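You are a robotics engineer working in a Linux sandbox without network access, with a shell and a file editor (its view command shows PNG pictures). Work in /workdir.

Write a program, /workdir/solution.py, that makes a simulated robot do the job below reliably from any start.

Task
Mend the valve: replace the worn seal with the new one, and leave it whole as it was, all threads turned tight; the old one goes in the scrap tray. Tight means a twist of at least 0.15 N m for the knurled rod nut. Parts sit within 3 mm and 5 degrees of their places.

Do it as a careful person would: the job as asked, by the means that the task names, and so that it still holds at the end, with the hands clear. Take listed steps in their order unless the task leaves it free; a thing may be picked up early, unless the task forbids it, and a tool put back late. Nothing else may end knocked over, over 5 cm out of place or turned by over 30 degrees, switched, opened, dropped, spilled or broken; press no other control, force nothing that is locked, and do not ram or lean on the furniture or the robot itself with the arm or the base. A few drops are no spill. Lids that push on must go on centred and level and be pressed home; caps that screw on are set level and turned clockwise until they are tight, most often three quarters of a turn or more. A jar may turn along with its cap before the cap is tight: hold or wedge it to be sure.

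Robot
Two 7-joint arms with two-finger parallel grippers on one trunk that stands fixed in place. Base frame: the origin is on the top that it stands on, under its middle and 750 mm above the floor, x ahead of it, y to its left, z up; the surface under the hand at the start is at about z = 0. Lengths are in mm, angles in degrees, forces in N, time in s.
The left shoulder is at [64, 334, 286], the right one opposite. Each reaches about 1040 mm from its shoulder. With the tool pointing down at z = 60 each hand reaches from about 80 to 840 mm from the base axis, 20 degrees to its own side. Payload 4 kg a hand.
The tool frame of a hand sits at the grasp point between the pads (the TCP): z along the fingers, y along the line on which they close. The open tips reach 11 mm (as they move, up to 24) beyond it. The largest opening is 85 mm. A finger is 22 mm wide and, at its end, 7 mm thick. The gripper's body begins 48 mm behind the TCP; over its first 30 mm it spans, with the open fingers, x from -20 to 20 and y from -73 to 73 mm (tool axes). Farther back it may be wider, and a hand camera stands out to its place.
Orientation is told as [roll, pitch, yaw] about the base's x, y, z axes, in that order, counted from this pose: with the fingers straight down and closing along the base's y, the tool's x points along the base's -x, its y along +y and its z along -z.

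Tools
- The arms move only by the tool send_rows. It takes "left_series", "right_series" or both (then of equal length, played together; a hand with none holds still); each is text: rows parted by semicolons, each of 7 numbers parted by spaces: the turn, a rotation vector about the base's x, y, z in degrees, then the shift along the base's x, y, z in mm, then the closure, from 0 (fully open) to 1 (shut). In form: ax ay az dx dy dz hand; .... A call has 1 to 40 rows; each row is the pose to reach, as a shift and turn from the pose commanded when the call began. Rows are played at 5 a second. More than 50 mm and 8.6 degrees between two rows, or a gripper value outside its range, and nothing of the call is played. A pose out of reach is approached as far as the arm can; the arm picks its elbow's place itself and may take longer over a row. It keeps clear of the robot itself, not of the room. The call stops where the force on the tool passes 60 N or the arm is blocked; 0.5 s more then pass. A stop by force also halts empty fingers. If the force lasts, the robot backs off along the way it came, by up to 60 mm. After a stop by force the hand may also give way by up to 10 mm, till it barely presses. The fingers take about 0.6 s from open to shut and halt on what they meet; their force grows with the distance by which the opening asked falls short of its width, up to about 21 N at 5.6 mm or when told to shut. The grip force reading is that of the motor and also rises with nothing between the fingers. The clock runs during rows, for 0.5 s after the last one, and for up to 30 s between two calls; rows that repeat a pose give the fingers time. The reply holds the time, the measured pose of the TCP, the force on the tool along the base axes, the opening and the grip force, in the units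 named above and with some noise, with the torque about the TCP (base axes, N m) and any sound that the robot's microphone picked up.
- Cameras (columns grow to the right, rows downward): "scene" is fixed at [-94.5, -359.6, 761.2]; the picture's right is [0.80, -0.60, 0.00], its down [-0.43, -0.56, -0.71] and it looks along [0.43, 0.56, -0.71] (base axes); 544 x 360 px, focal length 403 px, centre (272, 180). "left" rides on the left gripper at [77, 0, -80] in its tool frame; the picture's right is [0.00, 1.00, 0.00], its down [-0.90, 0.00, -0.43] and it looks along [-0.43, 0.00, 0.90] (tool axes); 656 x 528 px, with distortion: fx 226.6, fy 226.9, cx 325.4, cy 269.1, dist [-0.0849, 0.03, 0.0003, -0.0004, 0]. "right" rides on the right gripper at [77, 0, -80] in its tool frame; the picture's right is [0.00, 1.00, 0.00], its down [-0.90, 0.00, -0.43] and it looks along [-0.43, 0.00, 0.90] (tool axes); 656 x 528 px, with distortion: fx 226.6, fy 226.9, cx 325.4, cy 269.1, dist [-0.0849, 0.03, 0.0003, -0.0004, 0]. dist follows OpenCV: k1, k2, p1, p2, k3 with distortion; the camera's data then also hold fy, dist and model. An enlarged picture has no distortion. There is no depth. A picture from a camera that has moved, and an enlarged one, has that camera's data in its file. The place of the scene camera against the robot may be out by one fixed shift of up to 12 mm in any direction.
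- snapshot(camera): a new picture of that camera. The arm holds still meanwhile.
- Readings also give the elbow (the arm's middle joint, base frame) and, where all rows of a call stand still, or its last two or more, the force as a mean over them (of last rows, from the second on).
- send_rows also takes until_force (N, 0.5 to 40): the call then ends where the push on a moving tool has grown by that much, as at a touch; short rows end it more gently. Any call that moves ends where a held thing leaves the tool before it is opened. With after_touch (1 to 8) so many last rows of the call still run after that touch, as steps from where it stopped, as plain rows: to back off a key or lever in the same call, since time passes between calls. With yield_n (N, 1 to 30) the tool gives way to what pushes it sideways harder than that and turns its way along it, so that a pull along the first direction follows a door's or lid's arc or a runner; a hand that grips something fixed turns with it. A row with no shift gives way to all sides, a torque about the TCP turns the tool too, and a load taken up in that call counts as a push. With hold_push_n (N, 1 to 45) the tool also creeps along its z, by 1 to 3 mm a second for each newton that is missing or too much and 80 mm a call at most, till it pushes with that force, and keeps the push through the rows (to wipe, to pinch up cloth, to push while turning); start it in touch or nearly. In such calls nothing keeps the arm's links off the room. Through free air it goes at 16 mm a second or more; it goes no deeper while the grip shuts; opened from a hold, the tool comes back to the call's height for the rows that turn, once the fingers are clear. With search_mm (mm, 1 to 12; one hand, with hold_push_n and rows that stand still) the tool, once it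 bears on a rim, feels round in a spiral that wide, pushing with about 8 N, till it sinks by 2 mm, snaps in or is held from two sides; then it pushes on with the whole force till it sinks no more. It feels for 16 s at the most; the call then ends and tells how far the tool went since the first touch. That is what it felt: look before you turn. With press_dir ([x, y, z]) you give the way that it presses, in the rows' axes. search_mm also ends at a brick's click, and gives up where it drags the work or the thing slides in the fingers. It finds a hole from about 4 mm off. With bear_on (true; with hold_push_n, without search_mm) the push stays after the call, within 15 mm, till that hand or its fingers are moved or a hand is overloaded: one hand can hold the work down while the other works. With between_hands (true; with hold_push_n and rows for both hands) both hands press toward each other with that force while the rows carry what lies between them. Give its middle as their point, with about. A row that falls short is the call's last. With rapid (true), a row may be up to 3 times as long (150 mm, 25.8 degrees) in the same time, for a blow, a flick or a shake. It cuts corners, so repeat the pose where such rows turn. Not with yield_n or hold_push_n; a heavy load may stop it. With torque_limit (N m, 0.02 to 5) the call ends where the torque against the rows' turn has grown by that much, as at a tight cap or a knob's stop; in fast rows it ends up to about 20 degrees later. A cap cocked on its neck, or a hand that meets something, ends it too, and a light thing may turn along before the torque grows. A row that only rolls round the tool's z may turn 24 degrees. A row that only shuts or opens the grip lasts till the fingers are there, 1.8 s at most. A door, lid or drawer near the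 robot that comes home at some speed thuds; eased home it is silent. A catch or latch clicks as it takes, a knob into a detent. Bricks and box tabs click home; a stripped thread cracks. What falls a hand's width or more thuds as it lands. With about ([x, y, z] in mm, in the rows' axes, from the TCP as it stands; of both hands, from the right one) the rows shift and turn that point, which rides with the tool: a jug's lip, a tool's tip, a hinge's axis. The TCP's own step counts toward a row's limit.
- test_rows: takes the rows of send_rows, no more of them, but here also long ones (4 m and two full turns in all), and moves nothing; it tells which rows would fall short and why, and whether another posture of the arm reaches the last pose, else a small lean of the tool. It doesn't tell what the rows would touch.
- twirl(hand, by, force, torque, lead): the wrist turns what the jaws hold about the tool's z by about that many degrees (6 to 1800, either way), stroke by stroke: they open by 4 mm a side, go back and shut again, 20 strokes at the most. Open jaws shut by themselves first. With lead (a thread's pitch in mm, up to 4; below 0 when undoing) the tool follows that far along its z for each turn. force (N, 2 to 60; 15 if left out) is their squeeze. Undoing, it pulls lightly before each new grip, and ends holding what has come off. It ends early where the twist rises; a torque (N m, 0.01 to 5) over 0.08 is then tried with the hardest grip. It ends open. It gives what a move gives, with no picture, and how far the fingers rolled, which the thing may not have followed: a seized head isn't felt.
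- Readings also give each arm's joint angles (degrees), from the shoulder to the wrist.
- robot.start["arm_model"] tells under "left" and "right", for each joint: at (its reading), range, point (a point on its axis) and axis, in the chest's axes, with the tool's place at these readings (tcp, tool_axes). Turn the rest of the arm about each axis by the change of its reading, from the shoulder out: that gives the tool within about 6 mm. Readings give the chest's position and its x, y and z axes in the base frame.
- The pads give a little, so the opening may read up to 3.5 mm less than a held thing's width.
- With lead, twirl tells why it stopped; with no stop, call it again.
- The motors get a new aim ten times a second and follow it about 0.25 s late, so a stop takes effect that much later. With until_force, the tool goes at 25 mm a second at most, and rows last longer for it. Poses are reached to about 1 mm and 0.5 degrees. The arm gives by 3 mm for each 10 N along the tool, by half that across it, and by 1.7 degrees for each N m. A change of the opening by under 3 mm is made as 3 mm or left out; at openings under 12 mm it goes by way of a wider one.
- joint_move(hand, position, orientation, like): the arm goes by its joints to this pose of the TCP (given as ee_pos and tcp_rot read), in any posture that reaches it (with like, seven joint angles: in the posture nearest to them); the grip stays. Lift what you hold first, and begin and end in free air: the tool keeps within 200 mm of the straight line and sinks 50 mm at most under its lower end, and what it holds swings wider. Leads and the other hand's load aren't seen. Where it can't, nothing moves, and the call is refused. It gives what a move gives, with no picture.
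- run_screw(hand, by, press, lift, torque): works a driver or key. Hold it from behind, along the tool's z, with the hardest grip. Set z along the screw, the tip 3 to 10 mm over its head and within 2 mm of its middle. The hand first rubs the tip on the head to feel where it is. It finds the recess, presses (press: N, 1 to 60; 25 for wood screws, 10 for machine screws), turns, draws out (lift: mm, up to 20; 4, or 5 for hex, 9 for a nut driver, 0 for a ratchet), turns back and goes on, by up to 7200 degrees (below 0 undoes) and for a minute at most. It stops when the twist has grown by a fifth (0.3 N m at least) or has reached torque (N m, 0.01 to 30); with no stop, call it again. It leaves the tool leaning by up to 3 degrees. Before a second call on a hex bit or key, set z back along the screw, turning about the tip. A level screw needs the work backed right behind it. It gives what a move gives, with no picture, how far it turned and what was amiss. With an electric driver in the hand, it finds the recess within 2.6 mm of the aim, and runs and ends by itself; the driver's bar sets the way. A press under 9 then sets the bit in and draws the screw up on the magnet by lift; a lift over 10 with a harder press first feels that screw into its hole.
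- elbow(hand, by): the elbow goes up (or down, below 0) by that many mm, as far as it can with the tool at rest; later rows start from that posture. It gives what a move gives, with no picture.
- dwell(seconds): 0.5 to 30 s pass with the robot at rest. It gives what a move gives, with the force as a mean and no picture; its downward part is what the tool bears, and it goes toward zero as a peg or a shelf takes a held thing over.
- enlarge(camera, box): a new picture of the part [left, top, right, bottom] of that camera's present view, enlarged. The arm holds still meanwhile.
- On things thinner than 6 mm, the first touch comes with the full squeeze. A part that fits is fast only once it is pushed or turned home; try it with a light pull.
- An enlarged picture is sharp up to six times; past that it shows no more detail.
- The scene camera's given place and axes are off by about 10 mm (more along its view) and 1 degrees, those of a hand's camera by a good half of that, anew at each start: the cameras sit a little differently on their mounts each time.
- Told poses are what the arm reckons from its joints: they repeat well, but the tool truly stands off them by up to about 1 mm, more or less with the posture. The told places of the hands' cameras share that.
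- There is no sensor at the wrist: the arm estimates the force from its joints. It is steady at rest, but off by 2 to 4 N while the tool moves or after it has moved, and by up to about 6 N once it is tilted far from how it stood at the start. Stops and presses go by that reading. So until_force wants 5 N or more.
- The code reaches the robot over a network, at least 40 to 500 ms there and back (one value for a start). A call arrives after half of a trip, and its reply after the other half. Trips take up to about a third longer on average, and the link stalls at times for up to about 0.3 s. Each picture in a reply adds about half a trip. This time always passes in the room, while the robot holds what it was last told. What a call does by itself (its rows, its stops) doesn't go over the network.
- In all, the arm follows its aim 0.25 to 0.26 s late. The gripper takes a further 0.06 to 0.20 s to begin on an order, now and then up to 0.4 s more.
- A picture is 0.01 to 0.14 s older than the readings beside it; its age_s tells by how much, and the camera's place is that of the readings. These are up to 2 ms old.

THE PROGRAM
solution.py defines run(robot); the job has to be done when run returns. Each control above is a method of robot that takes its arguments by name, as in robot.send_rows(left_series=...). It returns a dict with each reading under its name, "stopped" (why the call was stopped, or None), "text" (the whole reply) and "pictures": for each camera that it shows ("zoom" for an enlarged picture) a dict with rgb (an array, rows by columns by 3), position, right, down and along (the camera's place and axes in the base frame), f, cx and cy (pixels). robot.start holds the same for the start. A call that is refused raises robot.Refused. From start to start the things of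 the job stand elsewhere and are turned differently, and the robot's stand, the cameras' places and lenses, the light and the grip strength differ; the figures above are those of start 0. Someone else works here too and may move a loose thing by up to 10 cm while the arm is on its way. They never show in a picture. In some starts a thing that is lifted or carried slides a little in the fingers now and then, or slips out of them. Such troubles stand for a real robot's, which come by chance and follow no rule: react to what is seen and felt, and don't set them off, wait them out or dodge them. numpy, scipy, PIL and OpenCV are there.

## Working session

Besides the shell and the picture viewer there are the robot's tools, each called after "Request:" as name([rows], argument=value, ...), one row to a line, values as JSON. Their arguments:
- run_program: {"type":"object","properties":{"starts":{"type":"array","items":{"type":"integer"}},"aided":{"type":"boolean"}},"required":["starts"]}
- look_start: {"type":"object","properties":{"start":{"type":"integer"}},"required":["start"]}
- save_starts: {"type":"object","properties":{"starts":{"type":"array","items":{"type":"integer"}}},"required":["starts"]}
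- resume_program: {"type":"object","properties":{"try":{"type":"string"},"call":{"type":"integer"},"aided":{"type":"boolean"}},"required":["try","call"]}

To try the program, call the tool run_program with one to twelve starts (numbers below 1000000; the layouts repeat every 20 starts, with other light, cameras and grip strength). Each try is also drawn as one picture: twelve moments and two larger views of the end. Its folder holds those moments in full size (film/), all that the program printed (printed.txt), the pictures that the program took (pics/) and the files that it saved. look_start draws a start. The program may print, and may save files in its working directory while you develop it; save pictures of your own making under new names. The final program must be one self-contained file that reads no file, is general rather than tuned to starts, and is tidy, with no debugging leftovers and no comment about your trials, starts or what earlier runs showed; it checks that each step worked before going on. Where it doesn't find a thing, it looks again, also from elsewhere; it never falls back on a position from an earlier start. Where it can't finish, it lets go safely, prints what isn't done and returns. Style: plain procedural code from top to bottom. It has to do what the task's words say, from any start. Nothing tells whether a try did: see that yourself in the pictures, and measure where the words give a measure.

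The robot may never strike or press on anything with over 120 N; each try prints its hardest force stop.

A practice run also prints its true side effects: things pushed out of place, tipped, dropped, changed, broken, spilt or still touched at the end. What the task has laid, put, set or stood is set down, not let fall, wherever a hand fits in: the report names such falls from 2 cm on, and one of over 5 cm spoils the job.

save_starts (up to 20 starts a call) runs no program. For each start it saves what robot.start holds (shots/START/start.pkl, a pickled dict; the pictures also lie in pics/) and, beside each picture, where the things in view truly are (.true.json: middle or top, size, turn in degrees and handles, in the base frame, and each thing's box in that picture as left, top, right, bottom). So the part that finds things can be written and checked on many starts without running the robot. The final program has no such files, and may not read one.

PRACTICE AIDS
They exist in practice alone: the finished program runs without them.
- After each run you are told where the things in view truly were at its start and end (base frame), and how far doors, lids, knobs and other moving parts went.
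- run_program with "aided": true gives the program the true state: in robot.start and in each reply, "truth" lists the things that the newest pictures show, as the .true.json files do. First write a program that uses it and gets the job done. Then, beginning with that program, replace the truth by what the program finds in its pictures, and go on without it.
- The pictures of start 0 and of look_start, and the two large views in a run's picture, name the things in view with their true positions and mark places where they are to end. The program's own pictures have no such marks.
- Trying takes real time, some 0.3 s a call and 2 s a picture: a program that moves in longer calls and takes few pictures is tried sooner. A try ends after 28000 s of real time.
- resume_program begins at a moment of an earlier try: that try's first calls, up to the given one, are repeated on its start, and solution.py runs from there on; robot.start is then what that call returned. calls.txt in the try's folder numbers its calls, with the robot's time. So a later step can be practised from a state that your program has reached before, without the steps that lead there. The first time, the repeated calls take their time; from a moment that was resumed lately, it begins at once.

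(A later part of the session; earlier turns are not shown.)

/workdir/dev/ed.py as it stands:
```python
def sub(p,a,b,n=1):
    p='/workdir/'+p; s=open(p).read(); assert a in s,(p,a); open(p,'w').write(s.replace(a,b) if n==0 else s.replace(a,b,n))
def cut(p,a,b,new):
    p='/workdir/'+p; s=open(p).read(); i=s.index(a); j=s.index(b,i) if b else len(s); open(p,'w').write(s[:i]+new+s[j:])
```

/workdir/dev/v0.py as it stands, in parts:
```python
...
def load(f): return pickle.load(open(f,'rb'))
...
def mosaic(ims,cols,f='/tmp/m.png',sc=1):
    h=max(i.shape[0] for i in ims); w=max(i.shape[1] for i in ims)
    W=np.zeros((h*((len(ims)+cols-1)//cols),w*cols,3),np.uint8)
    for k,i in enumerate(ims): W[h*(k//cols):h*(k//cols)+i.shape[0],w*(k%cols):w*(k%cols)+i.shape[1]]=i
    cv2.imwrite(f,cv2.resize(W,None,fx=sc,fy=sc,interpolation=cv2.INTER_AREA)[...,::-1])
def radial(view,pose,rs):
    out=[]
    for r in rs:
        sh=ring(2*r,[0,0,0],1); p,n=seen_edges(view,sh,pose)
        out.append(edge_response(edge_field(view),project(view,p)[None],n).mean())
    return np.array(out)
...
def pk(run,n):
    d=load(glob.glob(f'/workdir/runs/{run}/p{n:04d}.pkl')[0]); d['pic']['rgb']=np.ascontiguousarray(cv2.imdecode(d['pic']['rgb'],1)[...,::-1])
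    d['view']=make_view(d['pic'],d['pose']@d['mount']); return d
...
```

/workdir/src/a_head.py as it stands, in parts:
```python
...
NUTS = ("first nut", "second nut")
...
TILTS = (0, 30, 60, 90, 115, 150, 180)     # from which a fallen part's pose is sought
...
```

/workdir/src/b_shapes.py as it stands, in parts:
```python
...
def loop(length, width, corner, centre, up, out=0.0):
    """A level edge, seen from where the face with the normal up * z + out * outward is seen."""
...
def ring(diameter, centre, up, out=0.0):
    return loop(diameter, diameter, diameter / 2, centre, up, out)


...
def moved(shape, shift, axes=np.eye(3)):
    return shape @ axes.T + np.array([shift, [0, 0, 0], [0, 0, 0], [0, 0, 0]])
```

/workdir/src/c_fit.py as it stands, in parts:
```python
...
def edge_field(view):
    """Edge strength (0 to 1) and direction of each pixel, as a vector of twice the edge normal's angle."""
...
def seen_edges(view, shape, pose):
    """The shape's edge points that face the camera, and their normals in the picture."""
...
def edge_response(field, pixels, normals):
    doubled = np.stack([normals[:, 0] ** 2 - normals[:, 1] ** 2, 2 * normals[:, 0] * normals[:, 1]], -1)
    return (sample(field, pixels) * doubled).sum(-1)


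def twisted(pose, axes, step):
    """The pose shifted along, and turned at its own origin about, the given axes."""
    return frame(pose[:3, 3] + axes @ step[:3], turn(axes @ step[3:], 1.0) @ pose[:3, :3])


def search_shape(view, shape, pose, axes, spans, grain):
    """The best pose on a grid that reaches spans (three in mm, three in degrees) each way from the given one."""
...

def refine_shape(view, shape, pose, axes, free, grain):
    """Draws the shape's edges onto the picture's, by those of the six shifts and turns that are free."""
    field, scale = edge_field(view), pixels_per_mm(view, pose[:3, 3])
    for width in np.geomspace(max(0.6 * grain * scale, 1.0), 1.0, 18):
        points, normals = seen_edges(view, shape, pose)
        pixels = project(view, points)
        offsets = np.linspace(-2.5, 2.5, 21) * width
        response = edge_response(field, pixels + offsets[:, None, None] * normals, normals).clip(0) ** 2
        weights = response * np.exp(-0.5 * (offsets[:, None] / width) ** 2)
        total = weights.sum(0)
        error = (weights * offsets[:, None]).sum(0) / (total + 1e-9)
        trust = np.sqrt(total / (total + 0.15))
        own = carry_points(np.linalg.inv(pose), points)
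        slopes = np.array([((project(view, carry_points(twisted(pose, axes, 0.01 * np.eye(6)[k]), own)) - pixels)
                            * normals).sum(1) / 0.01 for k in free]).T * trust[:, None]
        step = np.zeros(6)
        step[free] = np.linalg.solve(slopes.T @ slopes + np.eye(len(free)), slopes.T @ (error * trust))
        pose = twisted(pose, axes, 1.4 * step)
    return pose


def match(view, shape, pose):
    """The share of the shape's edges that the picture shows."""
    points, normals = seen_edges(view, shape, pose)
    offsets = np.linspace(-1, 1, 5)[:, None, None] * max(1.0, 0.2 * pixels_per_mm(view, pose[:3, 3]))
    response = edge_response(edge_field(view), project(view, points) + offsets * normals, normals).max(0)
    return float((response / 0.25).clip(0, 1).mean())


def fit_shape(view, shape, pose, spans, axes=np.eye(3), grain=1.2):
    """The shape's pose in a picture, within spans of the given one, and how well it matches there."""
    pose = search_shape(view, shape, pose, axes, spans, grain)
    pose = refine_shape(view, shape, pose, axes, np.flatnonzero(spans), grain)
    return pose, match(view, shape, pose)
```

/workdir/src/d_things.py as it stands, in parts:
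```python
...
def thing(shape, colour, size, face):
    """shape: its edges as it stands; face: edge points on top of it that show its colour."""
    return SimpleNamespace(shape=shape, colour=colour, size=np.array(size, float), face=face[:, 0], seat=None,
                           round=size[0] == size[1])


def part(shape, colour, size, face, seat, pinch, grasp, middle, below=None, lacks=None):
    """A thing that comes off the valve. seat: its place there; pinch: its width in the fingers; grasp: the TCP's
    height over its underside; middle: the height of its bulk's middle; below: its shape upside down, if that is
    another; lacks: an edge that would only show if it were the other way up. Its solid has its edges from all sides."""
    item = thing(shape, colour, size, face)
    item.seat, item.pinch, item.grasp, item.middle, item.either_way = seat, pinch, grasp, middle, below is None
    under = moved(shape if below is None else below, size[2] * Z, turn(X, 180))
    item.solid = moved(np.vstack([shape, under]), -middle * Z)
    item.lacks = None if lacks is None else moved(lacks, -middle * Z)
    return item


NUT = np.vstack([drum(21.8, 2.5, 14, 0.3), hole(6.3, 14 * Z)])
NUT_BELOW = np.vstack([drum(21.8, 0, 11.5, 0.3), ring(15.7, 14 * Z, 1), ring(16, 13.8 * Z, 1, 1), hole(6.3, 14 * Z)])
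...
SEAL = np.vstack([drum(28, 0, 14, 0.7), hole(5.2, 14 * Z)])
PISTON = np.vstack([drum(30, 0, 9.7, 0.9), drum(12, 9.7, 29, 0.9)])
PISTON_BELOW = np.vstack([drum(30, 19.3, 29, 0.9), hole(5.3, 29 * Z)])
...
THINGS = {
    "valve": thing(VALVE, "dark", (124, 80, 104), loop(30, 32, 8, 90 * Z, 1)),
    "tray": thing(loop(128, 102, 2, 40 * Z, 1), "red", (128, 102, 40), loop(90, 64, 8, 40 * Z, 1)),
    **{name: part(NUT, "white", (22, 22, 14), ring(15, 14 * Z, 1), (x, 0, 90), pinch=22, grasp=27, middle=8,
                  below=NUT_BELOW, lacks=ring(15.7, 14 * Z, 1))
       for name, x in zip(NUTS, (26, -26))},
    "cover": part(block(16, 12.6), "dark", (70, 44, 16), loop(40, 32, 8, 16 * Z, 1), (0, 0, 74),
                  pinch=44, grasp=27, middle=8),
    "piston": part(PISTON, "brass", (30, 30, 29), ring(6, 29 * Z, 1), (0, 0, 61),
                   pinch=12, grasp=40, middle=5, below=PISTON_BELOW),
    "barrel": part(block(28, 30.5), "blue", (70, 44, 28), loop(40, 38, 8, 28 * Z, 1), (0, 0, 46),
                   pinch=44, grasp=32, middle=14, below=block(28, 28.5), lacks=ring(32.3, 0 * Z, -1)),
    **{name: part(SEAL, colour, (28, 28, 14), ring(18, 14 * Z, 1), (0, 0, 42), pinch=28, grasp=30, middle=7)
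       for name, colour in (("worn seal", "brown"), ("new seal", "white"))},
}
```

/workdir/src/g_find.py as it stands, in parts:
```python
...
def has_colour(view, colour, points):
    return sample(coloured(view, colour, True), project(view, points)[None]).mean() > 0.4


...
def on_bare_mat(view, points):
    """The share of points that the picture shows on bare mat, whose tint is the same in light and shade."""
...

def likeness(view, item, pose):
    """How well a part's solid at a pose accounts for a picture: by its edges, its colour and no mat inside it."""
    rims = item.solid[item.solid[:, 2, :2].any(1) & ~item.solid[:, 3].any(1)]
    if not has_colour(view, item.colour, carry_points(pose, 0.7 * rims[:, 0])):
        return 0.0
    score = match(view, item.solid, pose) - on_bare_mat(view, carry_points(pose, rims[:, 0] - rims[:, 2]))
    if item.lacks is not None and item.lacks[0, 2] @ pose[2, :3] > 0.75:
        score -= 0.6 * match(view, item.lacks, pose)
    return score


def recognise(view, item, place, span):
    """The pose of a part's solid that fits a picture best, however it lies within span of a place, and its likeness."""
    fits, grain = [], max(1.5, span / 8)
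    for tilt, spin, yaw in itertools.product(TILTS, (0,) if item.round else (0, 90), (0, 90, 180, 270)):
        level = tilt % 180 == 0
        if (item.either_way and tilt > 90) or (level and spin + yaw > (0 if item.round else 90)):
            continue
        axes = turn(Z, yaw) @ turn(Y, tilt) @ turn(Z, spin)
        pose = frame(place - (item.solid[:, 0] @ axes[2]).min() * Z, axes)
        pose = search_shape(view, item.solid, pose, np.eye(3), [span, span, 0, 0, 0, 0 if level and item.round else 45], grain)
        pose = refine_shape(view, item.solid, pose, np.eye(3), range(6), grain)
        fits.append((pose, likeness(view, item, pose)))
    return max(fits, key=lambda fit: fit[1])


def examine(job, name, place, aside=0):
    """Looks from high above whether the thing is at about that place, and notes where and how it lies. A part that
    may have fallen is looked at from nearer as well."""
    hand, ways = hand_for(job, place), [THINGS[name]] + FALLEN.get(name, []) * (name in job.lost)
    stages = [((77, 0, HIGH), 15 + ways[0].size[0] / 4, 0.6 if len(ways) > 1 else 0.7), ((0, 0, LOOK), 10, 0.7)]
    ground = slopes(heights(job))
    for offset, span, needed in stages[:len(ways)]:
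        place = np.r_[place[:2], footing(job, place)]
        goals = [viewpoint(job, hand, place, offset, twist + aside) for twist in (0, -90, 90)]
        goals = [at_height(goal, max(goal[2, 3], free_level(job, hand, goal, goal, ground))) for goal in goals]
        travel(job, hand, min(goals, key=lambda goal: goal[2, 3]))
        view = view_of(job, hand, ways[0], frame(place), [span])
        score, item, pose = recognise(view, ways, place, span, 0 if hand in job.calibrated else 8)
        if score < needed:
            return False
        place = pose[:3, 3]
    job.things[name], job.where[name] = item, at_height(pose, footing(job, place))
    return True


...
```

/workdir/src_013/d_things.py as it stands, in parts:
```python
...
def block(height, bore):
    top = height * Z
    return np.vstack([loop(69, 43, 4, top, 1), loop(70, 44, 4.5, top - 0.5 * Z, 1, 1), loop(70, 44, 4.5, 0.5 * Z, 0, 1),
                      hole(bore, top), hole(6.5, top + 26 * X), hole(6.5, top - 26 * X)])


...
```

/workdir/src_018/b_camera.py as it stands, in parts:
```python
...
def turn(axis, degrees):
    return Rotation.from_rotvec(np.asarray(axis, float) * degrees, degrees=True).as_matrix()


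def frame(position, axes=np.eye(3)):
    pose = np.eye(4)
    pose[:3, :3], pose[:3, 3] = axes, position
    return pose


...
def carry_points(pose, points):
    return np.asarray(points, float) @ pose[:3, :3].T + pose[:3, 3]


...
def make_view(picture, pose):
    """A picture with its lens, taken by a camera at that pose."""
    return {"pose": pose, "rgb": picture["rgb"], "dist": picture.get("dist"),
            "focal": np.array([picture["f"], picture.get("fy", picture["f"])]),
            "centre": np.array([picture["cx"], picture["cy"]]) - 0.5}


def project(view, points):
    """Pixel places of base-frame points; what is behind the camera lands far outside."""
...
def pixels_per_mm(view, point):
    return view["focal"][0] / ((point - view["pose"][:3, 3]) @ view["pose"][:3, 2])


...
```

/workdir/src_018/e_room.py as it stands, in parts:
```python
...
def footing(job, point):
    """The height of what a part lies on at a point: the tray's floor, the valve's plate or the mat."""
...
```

```bash
cd /workdir && python3 - <<'E'
exec(open('dev/ed.py').read())
cut('src/c_fit.py','def refine_shape','def match','''def edge_errors(view, shape, pose, axes, free, width):
    """For each edge point, how the free shifts and turns move it across its edge, and last how far off the picture's
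    edge lies, sought within about width. All in pixels, and weighted by how clear that edge is."""
    points, normals = seen_edges(view, shape, pose)
    pixels, own = project(view, points), carry_points(np.linalg.inv(pose), points)
    offsets = np.linspace(-2.5, 2.5, 21)[:, None] * width
    response = edge_response(edge_field(view), pixels + offsets[..., None] * normals, normals).clip(0) ** 2
    weights = response * np.exp(-0.5 * (offsets / width) ** 2)
    total = weights.sum(0)
    nudged = [project(view, carry_points(twisted(pose, axes, 0.01 * np.eye(6)[k]), own)) for k in free]
    columns = [((shifted - pixels) * normals).sum(1) / 0.01 for shifted in nudged] + [(weights * offsets).sum(0) / (total + 1e-9)]
    return (np.array(columns) * np.sqrt(total / (total + 0.15))).T


def refine_shape(views, shape, pose, axes, free, grain):
    """Draws the shape's edges onto the pictures', by those of the six shifts and turns that are free."""
    for power in np.linspace(1, 0, 18):
        rows = np.vstack([edge_errors(view, shape, pose, axes, free, max(0.6 * grain * pixels_per_mm(view, pose[:3, 3]), 1) ** power)
                          for view in views])
        slopes, step = rows[:, :-1], np.zeros(6)
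        step[free] = np.linalg.solve(slopes.T @ slopes + np.eye(len(free)), slopes.T @ rows[:, -1])
        pose = twisted(pose, axes, 1.4 * step)
    return pose


''')
sub('src/c_fit.py','refine_shape(view, shape, pose, axes, np.flatnonzero','refine_shape([view], shape, pose, axes, np.flatnonzero')
sub('src/d_things.py','''    under = moved(shape if below is None else below, size[2] * Z, turn(X, 180))
    item.solid = moved(np.vstack([shape, under]), -middle * Z)
    item.lacks = None if lacks is None else moved(lacks, -middle * Z)
''','''    item.solid = np.vstack([shape, moved(shape if below is None else below, size[2] * Z, turn(X, 180))])
    item.lacks = lacks
''')
cut('src/g_find.py','def recognise','def examine','''def recognise(views, item, expected, span):
    """The pose that fits pictures of a part best, however it lies within span of where it is expected, and its
    likeness. The first picture is from straight above; a second one tells a lean and a height."""
    solid, grain, fits = moved(item.solid, -item.middle * Z), max(1.5, span / 8), []
    for tilt, spin, yaw in itertools.product(TILTS, (0,) if item.round else (0, 90), (0, 90, 180, 270)):
        level = tilt % 180 == 0
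        if (item.either_way and tilt > 90) or (level and spin + yaw > (0 if item.round else 90)):
            continue
        axes = turn(Z, yaw) @ turn(Y, tilt) @ turn(Z, spin)
        pose = frame(expected[:3, 3] - (solid[:, 0] @ axes[2]).min() * Z, axes)
        pose = search_shape(views[0], solid, pose, np.eye(3), [span, span, 0, 0, 0, 0 if level and item.round else 45], grain)
        fits.append((refine_shape(views, solid, pose, np.eye(3), [0, 1, 5], grain), 0.0))
        if len(views) > 1:
            pose = search_shape(views[1], solid, pose, np.eye(3), [0, 0, 30, 0, 0, 0], grain)
        fits.append((refine_shape(views, solid, pose, np.eye(3), range(6), grain), 0.08))
    fits = [(pose @ frame(-item.middle * Z), doubt + 0.02 * (1 - pose[:3, 2] @ expected[:3, 2])) for pose, doubt in fits]
    return max(((pose, np.mean([likeness(view, item, pose) for view in views]) - doubt) for pose, doubt in fits),
               key=lambda fit: fit[1])


''')
E
sed -i 's/carry_points(pose, 0.7 \* rims\[:, 0\])/carry_points(pose, 0.7 * rims[:, 0] + 0.3 * item.middle * Z)/' src/g_find.py
cat > dev/mkpairs.py <<'E'
exec(open('/workdir/dev/v0.py').read())
NM={'knurled rod nut':'first nut','end cover':'cover','brass piston':'piston','air barrel':'barrel','worn seal':'worn seal','new seal':'new seal'}
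import collections; G=collections.defaultdict(list)
for f in sorted(glob.glob('/workdir/runs/0[12]*_start*/p*.pkl')):
    run=f.split('/')[-2]
    if not f.split('/')[-1][1:5].isdigit() or int(run[:3])<14: continue
    d=load(f); n=int(f[-8:-4])
    if d['pic'].get('dist') is not None or d['held'] or n<85 or 'valve' not in d['where']: continue
    v=make_view(d['pic'],d['pose']@d['mount'])
    for name,c,yaw,tilt in d['truth']:
        if name not in NM: continue
        it=THINGS[NM[name]]; c=np.array(c,float); rel=carry_points(np.linalg.inv(d['where']['valve']),c)
        if np.hypot(abs(rel[0])-abs(it.seat[0]),rel[1])<2 and c[2]<it.seat[2]+it.size[2]/2+9: continue
        px=project(v,c); s=pixels_per_mm(v,c); r=(it.size.max()/2+3)*s
        if r<px[0]<656-r and r<px[1]<528-r and s>1.8:
            ray=v['pose'][:3,3]-c; ray/=np.linalg.norm(ray)
            G[run,NM[name],tuple(c.round()),round(tilt)].append((n,ray,s,c,rel))
S=[]
for (run,name,_,tilt),L in G.items():
    a=max(L,key=lambda e:e[1][2]); B=[e for e in L if 10<np.degrees(np.arccos(min(1,e[1]@a[1])))<32]
    if B and a[1][2]>0.94:
        b=max(B,key=lambda e:e[2]); S.append((run,a[0],b[0],name,tilt,a[3],np.degrees(np.arccos(a[1][2])),a[4]))
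S.append(('017_start1',326,329,'piston',115,np.array([409,230.5,10]),0,np.ones(3)*99)); S.append(('017_start2',308,311,'barrel',90,np.array([402,-166,22.]),0,np.ones(3)*99))
pickle.dump(S,open('/workdir/dev/pairs.pkl','wb'))
print(len(S),sorted(collections.Counter((s[3],int(round(s[4]/10)*10),bool(s[5][2]>40)) for s in S).items()))
E
cat > dev/t9.py <<'E'
exec(open('/workdir/dev/v0.py').read())
S=load('/workdir/dev/pairs.pkl'); only=sys.argv[2:]; half=int(sys.argv[1]); out=[]
rng=np.random.default_rng(0)
for k,(run,n1,n2,name,tilt,c,slant,rel) in enumerate(S):
    off=rng.uniform(-3,3,2)
    if half<2 and k%2!=half: continue
    if only and not any(o in name or o==str(k) for o in only): continue
    d=pk(run,n1); views=[d['view'],pk(run,n2)['view']]; it=THINGS[name]; t0=time.process_time()
    place=np.r_[c[:2]+off,0]; place[2]=footing(SimpleNamespace(where=d['where']),place)
    if c[2]>40: place[2]=it.seat[2]+25
    P1,s1=recognise(views[:1],it,frame(place),15+it.size[0]/4)
    P,s=recognise(views,it,frame(place),8)
    t=np.degrees(np.arccos(P[2,2].clip(-1,1))); cc=carry_points(P,it.size[2]/2*Z)
    if it.either_way: t=min(t,180-t); tilt=min(tilt,180-tilt)
    out.append((k,P,s))
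    print(k,run,n1,n2,name,'sl%.0f'%slant,'z%.0f'%c[2],'tilt %.0f->%.0f'%(tilt,t),'err',(cc-c).round(1),'s %.2f %.2f'%(s1,s),'e1 %.0f'%np.linalg.norm((carry_points(P1,it.size[2]/2*Z)-c)[:2]),'%.0fs'%(time.process_time()-t0),'BAD' if abs(t-tilt)>10 or np.linalg.norm(cc-c)>5 else '',flush=True)
pickle.dump(out,open(f'/tmp/t9_{half}.pkl','wb'))
E
python3 dev/mkpairs.py
cat > dev/t9.sh <<'E'
export OMP_NUM_THREADS=1 OPENBLAS_NUM_THREADS=1; cd /workdir
(python3 dev/t9.py 0 "$@" > /tmp/t9a.txt 2>&1 &  python3 dev/t9.py 1 "$@" > /tmp/t9b.txt 2>&1; wait); sort -n /tmp/t9a.txt /tmp/t9b.txt > /tmp/t9.txt; wc -l < /tmp/t9.txt; grep -c BAD /tmp/t9.txt
E
bash dev/t9.sh; grep BAD /tmp/t9.txt | head -50
```

```text
144 [(('barrel', 0, False), 4), (('barrel', 10, False), 1), (('barrel', 90, False), 1), (('barrel', 180, False), 3), (('cover', 0, False), 4), (('cover', 0, True), 1), (('cover', 90, False), 3), (('cover', 180, False), 2), (('first nut', 0, False), 36), (('first nut', 0, True), 1), (('first nut', 30, False), 1), (('first nut', 70, False), 1), (('first nut', 90, False), 38), (('first nut', 160, False), 2), (('first nut', 180, False), 13), (('new seal', 0, False), 9), (('new seal', 90, False), 3), (('new seal', 180, False), 1), (('piston', 0, False), 6), (('piston', 0, True), 3), (('piston', 10, False), 1), (('piston', 60, True), 1), (('piston', 120, False), 4), (('worn seal', 0, False), 4), (('worn seal', 180, False), 1)]
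144
6
29 018_start11 580 498 first nut sl3 z11 tilt 90->91 err [ 2.5 -0.3  6.3] s 0.80 0.64 e1 2 4s BAD
41 018_start11 933 964 barrel sl2 z18 tilt 175->6 err [-0.4 -0.7  1.2] s 0.99 0.82 e1 2 17s BAD
43 018_start11 1015 1018 barrel sl2 z14 tilt 180->0 err [ 0.2 -0.4  0. ] s 0.97 0.92 e1 1 18s BAD
44 018_start11 1041 1047 barrel sl2 z14 tilt 180->0 err [-0.5 -1.2  0. ] s 0.97 0.89 e1 2 17s BAD
96 018_start7 464 477 first nut sl10 z10 tilt 162->180 err [-1.9 -0.5 -3. ] s 0.81 0.82 e1 2 4s BAD
142 017_start1 326 329 piston sl0 z10 tilt 115->115 err [6.9 0.2 1.2] s 0.90 0.86 e1 6 4s BAD
```

```bash
cd /workdir && grep barrel /tmp/t9.txt; awk '{for(i=1;i<=NF;i++) if($i=="s") print $(i+1), $(i+2)}' /tmp/t9.txt | sort -n | head -12 | tr '\n' ';'; echo;  awk '{for(i=1;i<=NF;i++) if($i=="s") print $(i+2), $1}' /tmp/t9.txt | sort -n | head -16 | tr '\n' ';'; python3 - <<'E'
exec(open('/workdir/dev/v0.py').read())
S=load('dev/pairs.pkl'); ims=[]
B=[s for s in S if s[3]=='barrel']
for s in [b for b in B if b[4]>170][1:3]+[b for b in B if b[4]<5][:1]:
    for n in s[1:3]: ims.append(pk(s[0],n)['view']['rgb'])
mosaic(ims,2,sc=0.75)
E
```

```text
15 016_start6 601 605 barrel sl9 z14 tilt 0->0 err [0.2 0.1 0. ] s 0.98 0.98 e1 0 17s 
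34 018_start11 700 913 barrel sl1 z14 tilt 0->0 err [-0.6 -1.3  0. ] s 1.00 0.97 e1 2 17s 
41 018_start11 933 964 barrel sl2 z18 tilt 175->6 err [-0.4 -0.7  1.2] s 0.99 0.82 e1 2 17s BAD
43 018_start11 1015 1018 barrel sl2 z14 tilt 180->0 err [ 0.2 -0.4  0. ] s 0.97 0.92 e1 1 18s BAD
44 018_start11 1041 1047 barrel sl2 z14 tilt 180->0 err [-0.5 -1.2  0. ] s 0.97 0.89 e1 2 17s BAD
64 018_start13 743 746 barrel sl4 z17 tilt 8->3 err [-1.4 -1.   1.2] s 1.00 0.88 e1 2 18s 
66 018_start13 770 773 barrel sl2 z14 tilt 0->0 err [ 0.  -0.2  0. ] s 1.00 0.97 e1 0 18s 
68 018_start13 842 850 barrel sl3 z14 tilt 0->0 err [-1.  -0.2  0. ] s 0.99 0.99 e1 1 19s 
143 017_start2 308 311 barrel sl0 z22 tilt 90->90 err [ 2.4  0.4 -0. ] s 0.84 0.84 e1 2 18s 
0.46 0.83;0.65 0.76;0.74 0.85;0.76 0.36;0.79 0.72;0.79 0.74;0.79 0.78;0.80 0.64;0.81 0.79;0.81 0.79;0.81 0.79;0.81 0.82;
0.36 16;0.64 29;0.67 50;0.72 6;0.73 40;0.74 140;0.74 30;0.74 32;0.74 95;0.76 38;0.76 47;0.76 49;0.76 52;0.78 103;0.78 33;0.79 132;
```

View /tmp/m.png

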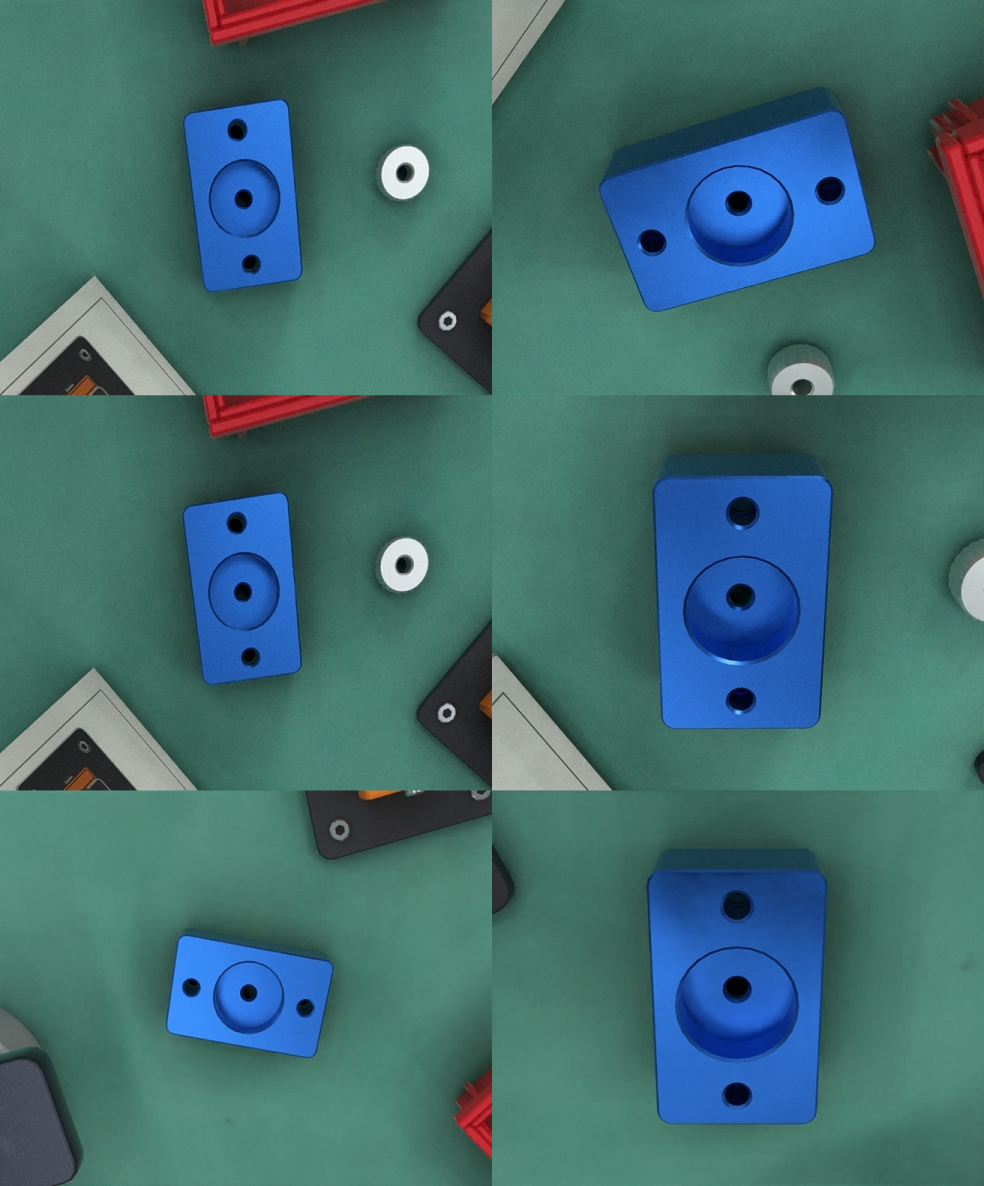

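```bash
cd /workdir && cat > /tmp/a.py <<'E'
exec(open('/workdir/dev/v0.py').read())
S=load('dev/pairs.pkl'); it=THINGS['barrel']; np.set_printoptions(linewidth=200)
R={k:P for h in (0,1) for k,P,s in load(f'/tmp/t9_{h}.pkl')}
rs=np.arange(13.5,17,0.25); print(2*rs)
for k,s in enumerate(S):
    if s[3]!='barrel' or 20<s[4]<160: continue
    P=R[k]; up=P; down=P@frame(28*Z,turn(X,180))
    for n in s[1:3]:
        v=pk(s[0],n)['view']
        print(k,'tilt',round(s[4]),n,(100*radial(v,P@frame(28*Z),rs)).astype(int),'up %.2f down %.2f'%(match(v,it.solid,up),match(v,it.solid,down)),'lacks %.2f'%match(v,it.lacks,down), 'r28.5 %.2f'%match(v,ring(28.5,27.1*Z,1),up), 'r30.5 %.2f'%match(v,ring(30.5,27.1*Z,1),up))
E
python3 /tmp/a.py
```

```text
[27.  27.5 28.  28.5 29.  29.5 30.  30.5 31.  31.5 32.  32.5 33.  33.5]
15 tilt 0 601 [17 17 18 21 27 37 44 45 48 66 72 65 47 26] up 0.99 down 0.98 lacks 1.00 r28.5 0.88 r30.5 1.00
15 tilt 0 605 [ 4  3  3  8 21 32 43 43 38 49 63 45 16  5] up 0.99 down 0.93 lacks 1.00 r28.5 0.37 r30.5 0.99
34 tilt 0 700 [ 8  9 10 12 13 19 29 35 39 42 37 29 27 25] up 0.99 down 0.94 lacks 1.00 r28.5 0.60 r30.5 0.92
34 tilt 0 913 [ 1  1  2  8 16 22 27 31 42 45 53 40 18  4] up 0.95 down 0.89 lacks 0.97 r28.5 0.27 r30.5 0.97
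41 tilt 175 933 [21 23 28 39 49 53 49 40 38 34 25 13  5  2] up 0.96 down 1.00 lacks 0.62 r28.5 1.00 r30.5 1.00
41 tilt 175 964 [14 25 28 24 29 32 23 17 15  8  1  0  0  0] up 0.85 down 0.94 lacks 0.15 r28.5 0.95 r30.5 0.71
43 tilt 180 1015 [17 18 21 29 45 53 50 45 39 30 20  9  3  1] up 0.94 down 0.99 lacks 0.60 r28.5 0.97 r30.5 0.99
43 tilt 180 1018 [ 4 13 26 38 41 33 45 58 40 13  4  0  0  0] up 0.90 down 0.98 lacks 0.24 r28.5 0.98 r30.5 0.95
44 tilt 180 1041 [16 15 22 30 40 48 45 35 27 26 23 16  9  4] up 0.93 down 0.99 lacks 0.52 r28.5 0.94 r30.5 0.99
44 tilt 180 1047 [ 7 17 27 33 32 38 39 43 33 18  4  1  0  0] up 0.86 down 0.93 lacks 0.30 r28.5 0.94 r30.5 0.94
64 tilt 8 743 [51 67 78 82 82 79 78 78 78 76 68 54 34 16] up 1.00 down 1.00 lacks 1.00 r28.5 1.00 r30.5 1.00
64 tilt 8 746 [44 46 46 49 55 60 64 67 69 70 65 49 29 12] up 0.95 down 0.95 lacks 1.00 r28.5 0.97 r30.5 1.00
66 tilt 0 770 [47 66 78 83 84 82 80 79 80 80 77 68 52 32] up 1.00 down 1.00 lacks 1.00 r28.5 1.00 r30.5 1.00
66 tilt 0 773 [42 46 50 57 65 71 70 69 71 74 70 52 25  7] up 0.97 down 0.97 lacks 1.00 r28.5 1.00 r30.5 1.00
68 tilt 0 842 [48 59 68 76 81 83 84 83 81 77 71 61 49 37] up 1.00 down 1.00 lacks 1.00 r28.5 1.00 r30.5 1.00
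68 tilt 0 850 [44 46 48 55 65 73 73 71 72 74 70 52 27  9] up 0.98 down 0.98 lacks 1.00 r28.5 1.00 r30.5 1.00
```

```bash
cd /workdir && python3 - <<'E'
exec(open('dev/ed.py').read())
cut('src/d_things.py','def part(','NUT = np','''def part(shape, colour, size, face, seat, pinch, grasp, holds, below=None, mark=None):
    """A thing that comes off the valve. seat: its place there; pinch: its width in the fingers; grasp: the TCP's
    height over its underside; holds: points at which it can be gripped when it has fallen, first its bulk's middle;
    below: its shape upside down, if that is another; mark: the diameter of a ring that shows only on its top (1) or
    its underside (-1). Its solid has its edges from all sides."""
    item = thing(shape, colour, size, face)
    item.seat, item.pinch, item.grasp, item.holds, item.mark = seat, pinch, grasp, np.array(holds, float), mark
    item.solid = np.vstack([shape, moved(shape if below is None else below, size[2] * Z, turn(X, 180))])
    item.either_way = below is None
    return item


''')
cut('src/d_things.py','    **{name: part(NUT','','''    **{name: part(NUT, "white", (22, 22, 14), ring(15, 14 * Z, 1), (x, 0, 90), pinch=22, grasp=27,
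                  holds=[8 * Z], below=NUT_BELOW, mark=(15.7, -1))
       for name, x in zip(NUTS, (26, -26))},
    "cover": part(block(16, 12.6), "dark", (70, 44, 16), loop(40, 32, 8, 16 * Z, 1), (0, 0, 74), pinch=44, grasp=27,
                  holds=[(x, 0, 8) for x in (0, -24, 24)]),
    "piston": part(PISTON, "brass", (30, 30, 29), ring(6, 29 * Z, 1), (0, 0, 61), pinch=12, grasp=40,
                   holds=[5 * Z, 23 * Z], below=PISTON_BELOW),
    "barrel": part(block(28, 30.5), "blue", (70, 44, 28), loop(40, 38, 8, 28 * Z, 1), (0, 0, 46), pinch=44, grasp=32,
                   holds=[(x, 0, 14) for x in (0, -24, 24)], below=block(28, 28.5), mark=(32.5, 1)),
    **{name: part(SEAL, colour, (28, 28, 14), ring(18, 14 * Z, 1), (0, 0, 42), pinch=28, grasp=30, holds=[7 * Z])
       for name, colour in (("worn seal", "brown"), ("new seal", "white"))},
}
''')
cut('src/g_find.py','def likeness','def recognise','''def likeness(views, item, pose):
    """How well a part at a pose accounts for pictures: by its colour, its edges, no mat inside it and its mark."""
    rims = item.solid[item.solid[:, 2, :2].any(1) & ~item.solid[:, 3].any(1)]
    if not has_colour(views[0], item.colour, carry_points(pose, 0.7 * rims[:, 0] + 0.3 * item.holds[0])):
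        return 0.0
    inside = carry_points(pose, rims[:, 0] - rims[:, 2])
    score = np.mean([match(view, item.solid, pose) - on_bare_mat(view, inside) for view in views])
    if item.mark and abs(pose[2, 2]) > 0.75:
        diameter, end = item.mark
        rings = np.vstack([ring(diameter, item.size[2] * Z, 1), ring(diameter, 0 * Z, -1)])
        score -= 0.3 * ((match(views[-1], rings, pose) > 0.45) != (end * pose[2, 2] > 0))
    return score


''')
sub('src/g_find.py','moved(item.solid, -item.middle * Z)','moved(item.solid, -item.holds[0])')
cut('src/g_find.py','    fits = [(pose @ frame(-item.middle','def examine','''    fits = [(pose @ frame(-item.holds[0]), doubt + 0.02 * (1 - pose[:3, 2] @ expected[:3, 2])) for pose, doubt in fits]
    return max(((pose, likeness(views, item, pose) - doubt) for pose, doubt in fits), key=lambda fit: fit[1])


''')
E
bash dev/t9.sh; grep BAD /tmp/t9.txt; awk '{for(i=1;i<=NF;i++) if($i=="s" && ($(i+2)<0.77 || $(i+1)<0.77)) print}' /tmp/t9.txt; grep -v " z[0-9] \| z[123][0-9] " /tmp/t9.txt
```

```text
144
7
29 018_start11 580 498 first nut sl3 z11 tilt 90->91 err [ 2.5 -0.3  6.3] s 0.80 0.64 e1 2 4s BAD
37 018_start11 813 816 first nut sl1 z7 tilt 180->1 err [-0.3 -1.2 -3.3] s 0.87 0.91 e1 1 4s BAD
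90 018_start7 256 259 first nut sl1 z7 tilt 180->2 err [-0.4 -0.1 -1.4] s 0.87 0.91 e1 0 4s BAD
92 018_start7 324 364 first nut sl0 z11 tilt 156->30 err [ 1.5  0.6 -1. ] s 0.95 0.91 e1 2 4s BAD
96 018_start7 464 477 first nut sl10 z10 tilt 162->180 err [-1.9 -0.5 -3. ] s 0.81 0.82 e1 2 4s BAD
114 018_start8 862 865 first nut sl0 z7 tilt 180->0 err [ 0.3 -1.3  0. ] s 0.83 0.98 e1 2 3s BAD
142 017_start1 326 329 piston sl0 z10 tilt 115->115 err [6.9 0.2 1.2] s 0.90 0.86 e1 6 4s BAD
6 016_start10 216 321 first nut sl8 z11 tilt 90->90 err [-0.5  0.5 -0.1] s 0.79 0.72 e1 1 4s 
16 016_start6 676 682 piston sl10 z11 tilt 116->115 err [0.5 0.1 1.5] s 0.76 0.80 e1 1 4s 
22 016_start6 1195 1202 first nut sl9 z11 tilt 90->90 err [ 0.3 -0.  -0.1] s 0.74 0.85 e1 3 4s 
29 018_start11 580 498 first nut sl3 z11 tilt 90->91 err [ 2.5 -0.3  6.3] s 0.80 0.64 e1 2 4s BAD
30 018_start11 521 524 first nut sl2 z11 tilt 90->90 err [ 1.  -1.1 -2.2] s 0.82 0.74 e1 2 4s 
32 018_start11 608 636 first nut sl3 z11 tilt 90->90 err [ 1.   0.3 -0.1] s 0.82 0.74 e1 2 4s 
38 018_start11 869 872 first nut sl3 z11 tilt 90->90 err [ 1.3 -0.8 -0.1] s 1.00 0.76 e1 24 4s 
40 018_start11 891 897 first nut sl3 z11 tilt 90->90 err [ 0.9 -0.9 -0.1] s 0.92 0.73 e1 26 4s 
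47 018_start12 450 453 first nut sl3 z27 tilt 90->91 err [-0.2 -0.6  2.9] s 0.68 0.76 e1 4 3s 
49 018_start12 577 580 first nut sl0 z11 tilt 90->90 err [-0.4 -1.  -3.9] s 0.82 0.76 e1 1 3s 
50 018_start12 603 606 first nut sl1 z11 tilt 90->90 err [ 0.5 -0.5 -0.1] s 0.85 0.67 e1 1 4s 
52 018_start12 730 733 first nut sl0 z11 tilt 90->90 err [-1.  -0.7 -0.1] s 0.82 0.76 e1 2 4s 
85 018_start18 398 401 first nut sl3 z11 tilt 90->90 err [ 0.1  0.2 -0.1] s 0.46 0.83 e1 4 4s 
95 018_start7 466 433 piston sl2 z85 tilt 57->57 err [-0.   0.4  0.7] s 0.79 0.74 e1 1 4s 
140 018_start9 1081 1084 first nut sl0 z12 tilt 69->71 err [-0.4  0.6 -1.6] s 0.99 0.74 e1 23 4s 
45 018_start12 158 430 first nut sl6 z97 tilt 0->1 err [ 0.1 -0.3  0.1] s 0.93 0.87 e1 2 4s 
48 018_start12 504 609 piston sl4 z88 tilt 5->5 err [-0.3 -0.   2.8] s 0.93 0.90 e1 0 4s 
61 018_start13 488 634 piston sl2 z89 tilt 0->1 err [ 0.4  0.5 -1.4] s 0.93 0.81 e1 1 4s 
87 018_start18 562 519 cover sl4 z108 tilt 0->0 err [ 0.4  0.7 -1. ] s 0.99 0.98 e1 1 9s 
95 018_start7 466 433 piston sl2 z85 tilt 57->57 err [-0.   0.4  0.7] s 0.79 0.74 e1 1 4s 
108 018_start8 329 459 piston sl0 z89 tilt 0->0 err [ 0.7 -1.4  1. ] s 0.96 0.85 e1 1 4s 
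```

```bash
cd /workdir && cat > dev/t9v.py <<'E'
exec(open('/workdir/dev/v0.py').read())
S=load('/workdir/dev/pairs.pkl'); R={k:P for h in (0,1) for k,P,s in load(f'/tmp/t9_{h}.pkl')}; ims=[]
for k in map(int,sys.argv[1:]):
    s=S[k]; it=THINGS[s[3]]
    for n in s[1:3]:
        v=pk(s[0],n)['view']; c=project(v,s[5]); r=it.size.max()*0.95*pixels_per_mm(v,s[5])
        M=np.array([[125/r,0,125-c[0]*125/r],[0,125/r,125-c[1]*125/r]]); im=cv2.warpAffine(v['rgb'],M,(250,250),flags=cv2.INTER_CUBIC); ov=im.copy()
        for u in project(v,seen_edges(v,it.solid,R[k])[0])@M[:,:2].T+M[:,2]: cv2.circle(ov,(int(u[0]*16),int(u[1]*16)),14,(255,0,255),-1,cv2.LINE_AA,4)
        cv2.putText(im,str(k),(3,15),0,0.5,(255,255,0)); ims+=[im,ov]
mosaic(ims,4)
E
python3 dev/t9v.py 37 90 92 114 85 50
```

```text
(no output)
```

View /tmp/m.png

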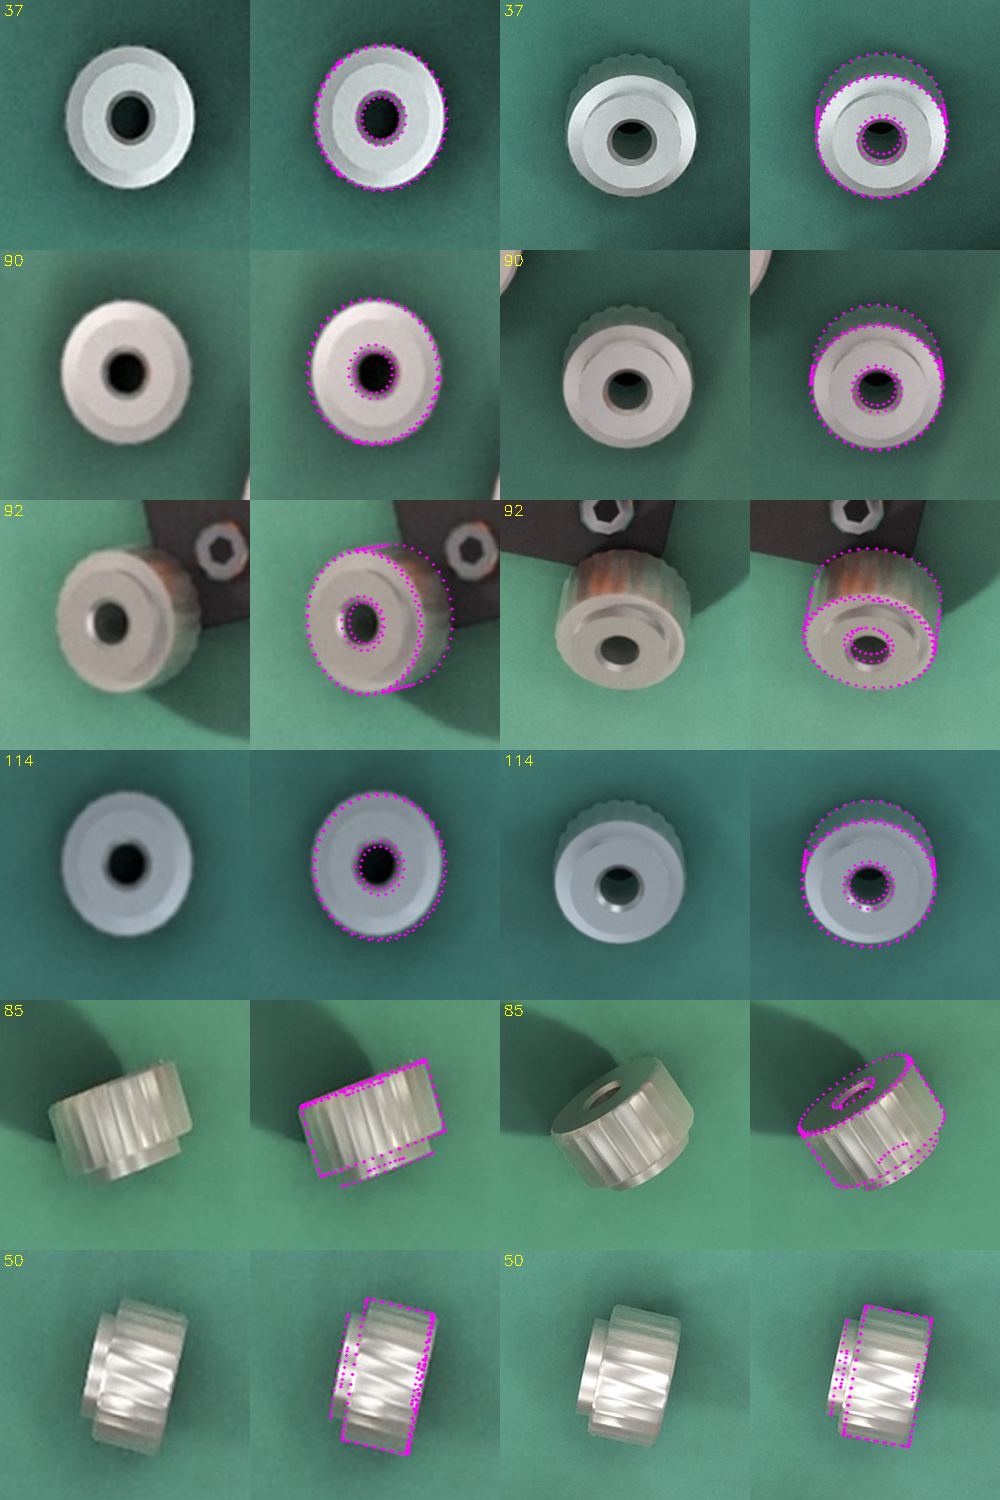

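```bash
cd /workdir && cat > /tmp/a.py <<'E'
exec(open('/workdir/dev/v0.py').read())
S=load('dev/pairs.pkl'); np.set_printoptions(linewidth=200)
R={k:P for h in (0,1) for k,P,s in load(f'/tmp/t9_{h}.pkl')}
import collections; O=collections.defaultdict(list)
for k,s in enumerate(S):
    if s[3] not in('barrel','first nut') or 40<s[4]<140: continue
    it=THINGS[s[3]]; P=R[k]; v=pk(s[0],s[2])['view']; H=it.size[2]
    if P[2,2]<0: P=P@frame(H*Z,turn(X,180))
    views=[pk(s[0],s[1])['view'],v]; vals=[]
    for Q in (P,P@frame(H*Z,turn(X,180))):
        Q=refine_shape(views,moved(it.solid,-it.holds[0]),Q@frame(it.holds[0]),np.eye(3),[0,1,5] if abs(P[2,2])>0.9999 else range(6),1.5)@frame(-it.holds[0])
        ds=(15.7,) if s[3]!='barrel' else (32.8,)
        vals+=[max(match(v,np.vstack([ring(d,H*Z,1),ring(d,0*Z,-1)]),Q) for d in ds)]
    O[s[3],s[4]>90].append('%d:%.0f/%.0f'%(k,100*vals[0],100*vals[1]))
for k in O: print(k,' '.join(O[k]))
E
python3 /tmp/a.py
```

```text
('first nut', False) 4:2/2 9:1/1 13:1/1 21:1/13 23:1/1 24:1/2 25:1/1 26:1/2 28:1/1 39:1/1 42:1/1 45:2/2 60:0/0 62:2/2 71:2/2 72:17/15 73:1/1 74:1/1 75:2/3 81:1/2 82:1/1 91:1/2 93:1/1 100:2/2 101:1/1 102:1/1 105:1/1 107:1/1 109:1/1 111:1/1 112:2/2 117:1/1 119:1/1 120:1/1 123:1/1 133:3/1 135:1/1 141:3/2
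('first nut', True) 5:70/91 14:98/97 17:88/100 27:63/98 31:59/81 37:42/75 88:66/63 90:44/69 92:36/65 96:76/77 97:78/95 104:72/92 114:44/49 115:67/86 116:52/67
('barrel', False) 15:99/100 34:96/96 64:100/99 66:100/100 68:100/100
('barrel', True) 41:6/6 43:8/8 44:10/10
```

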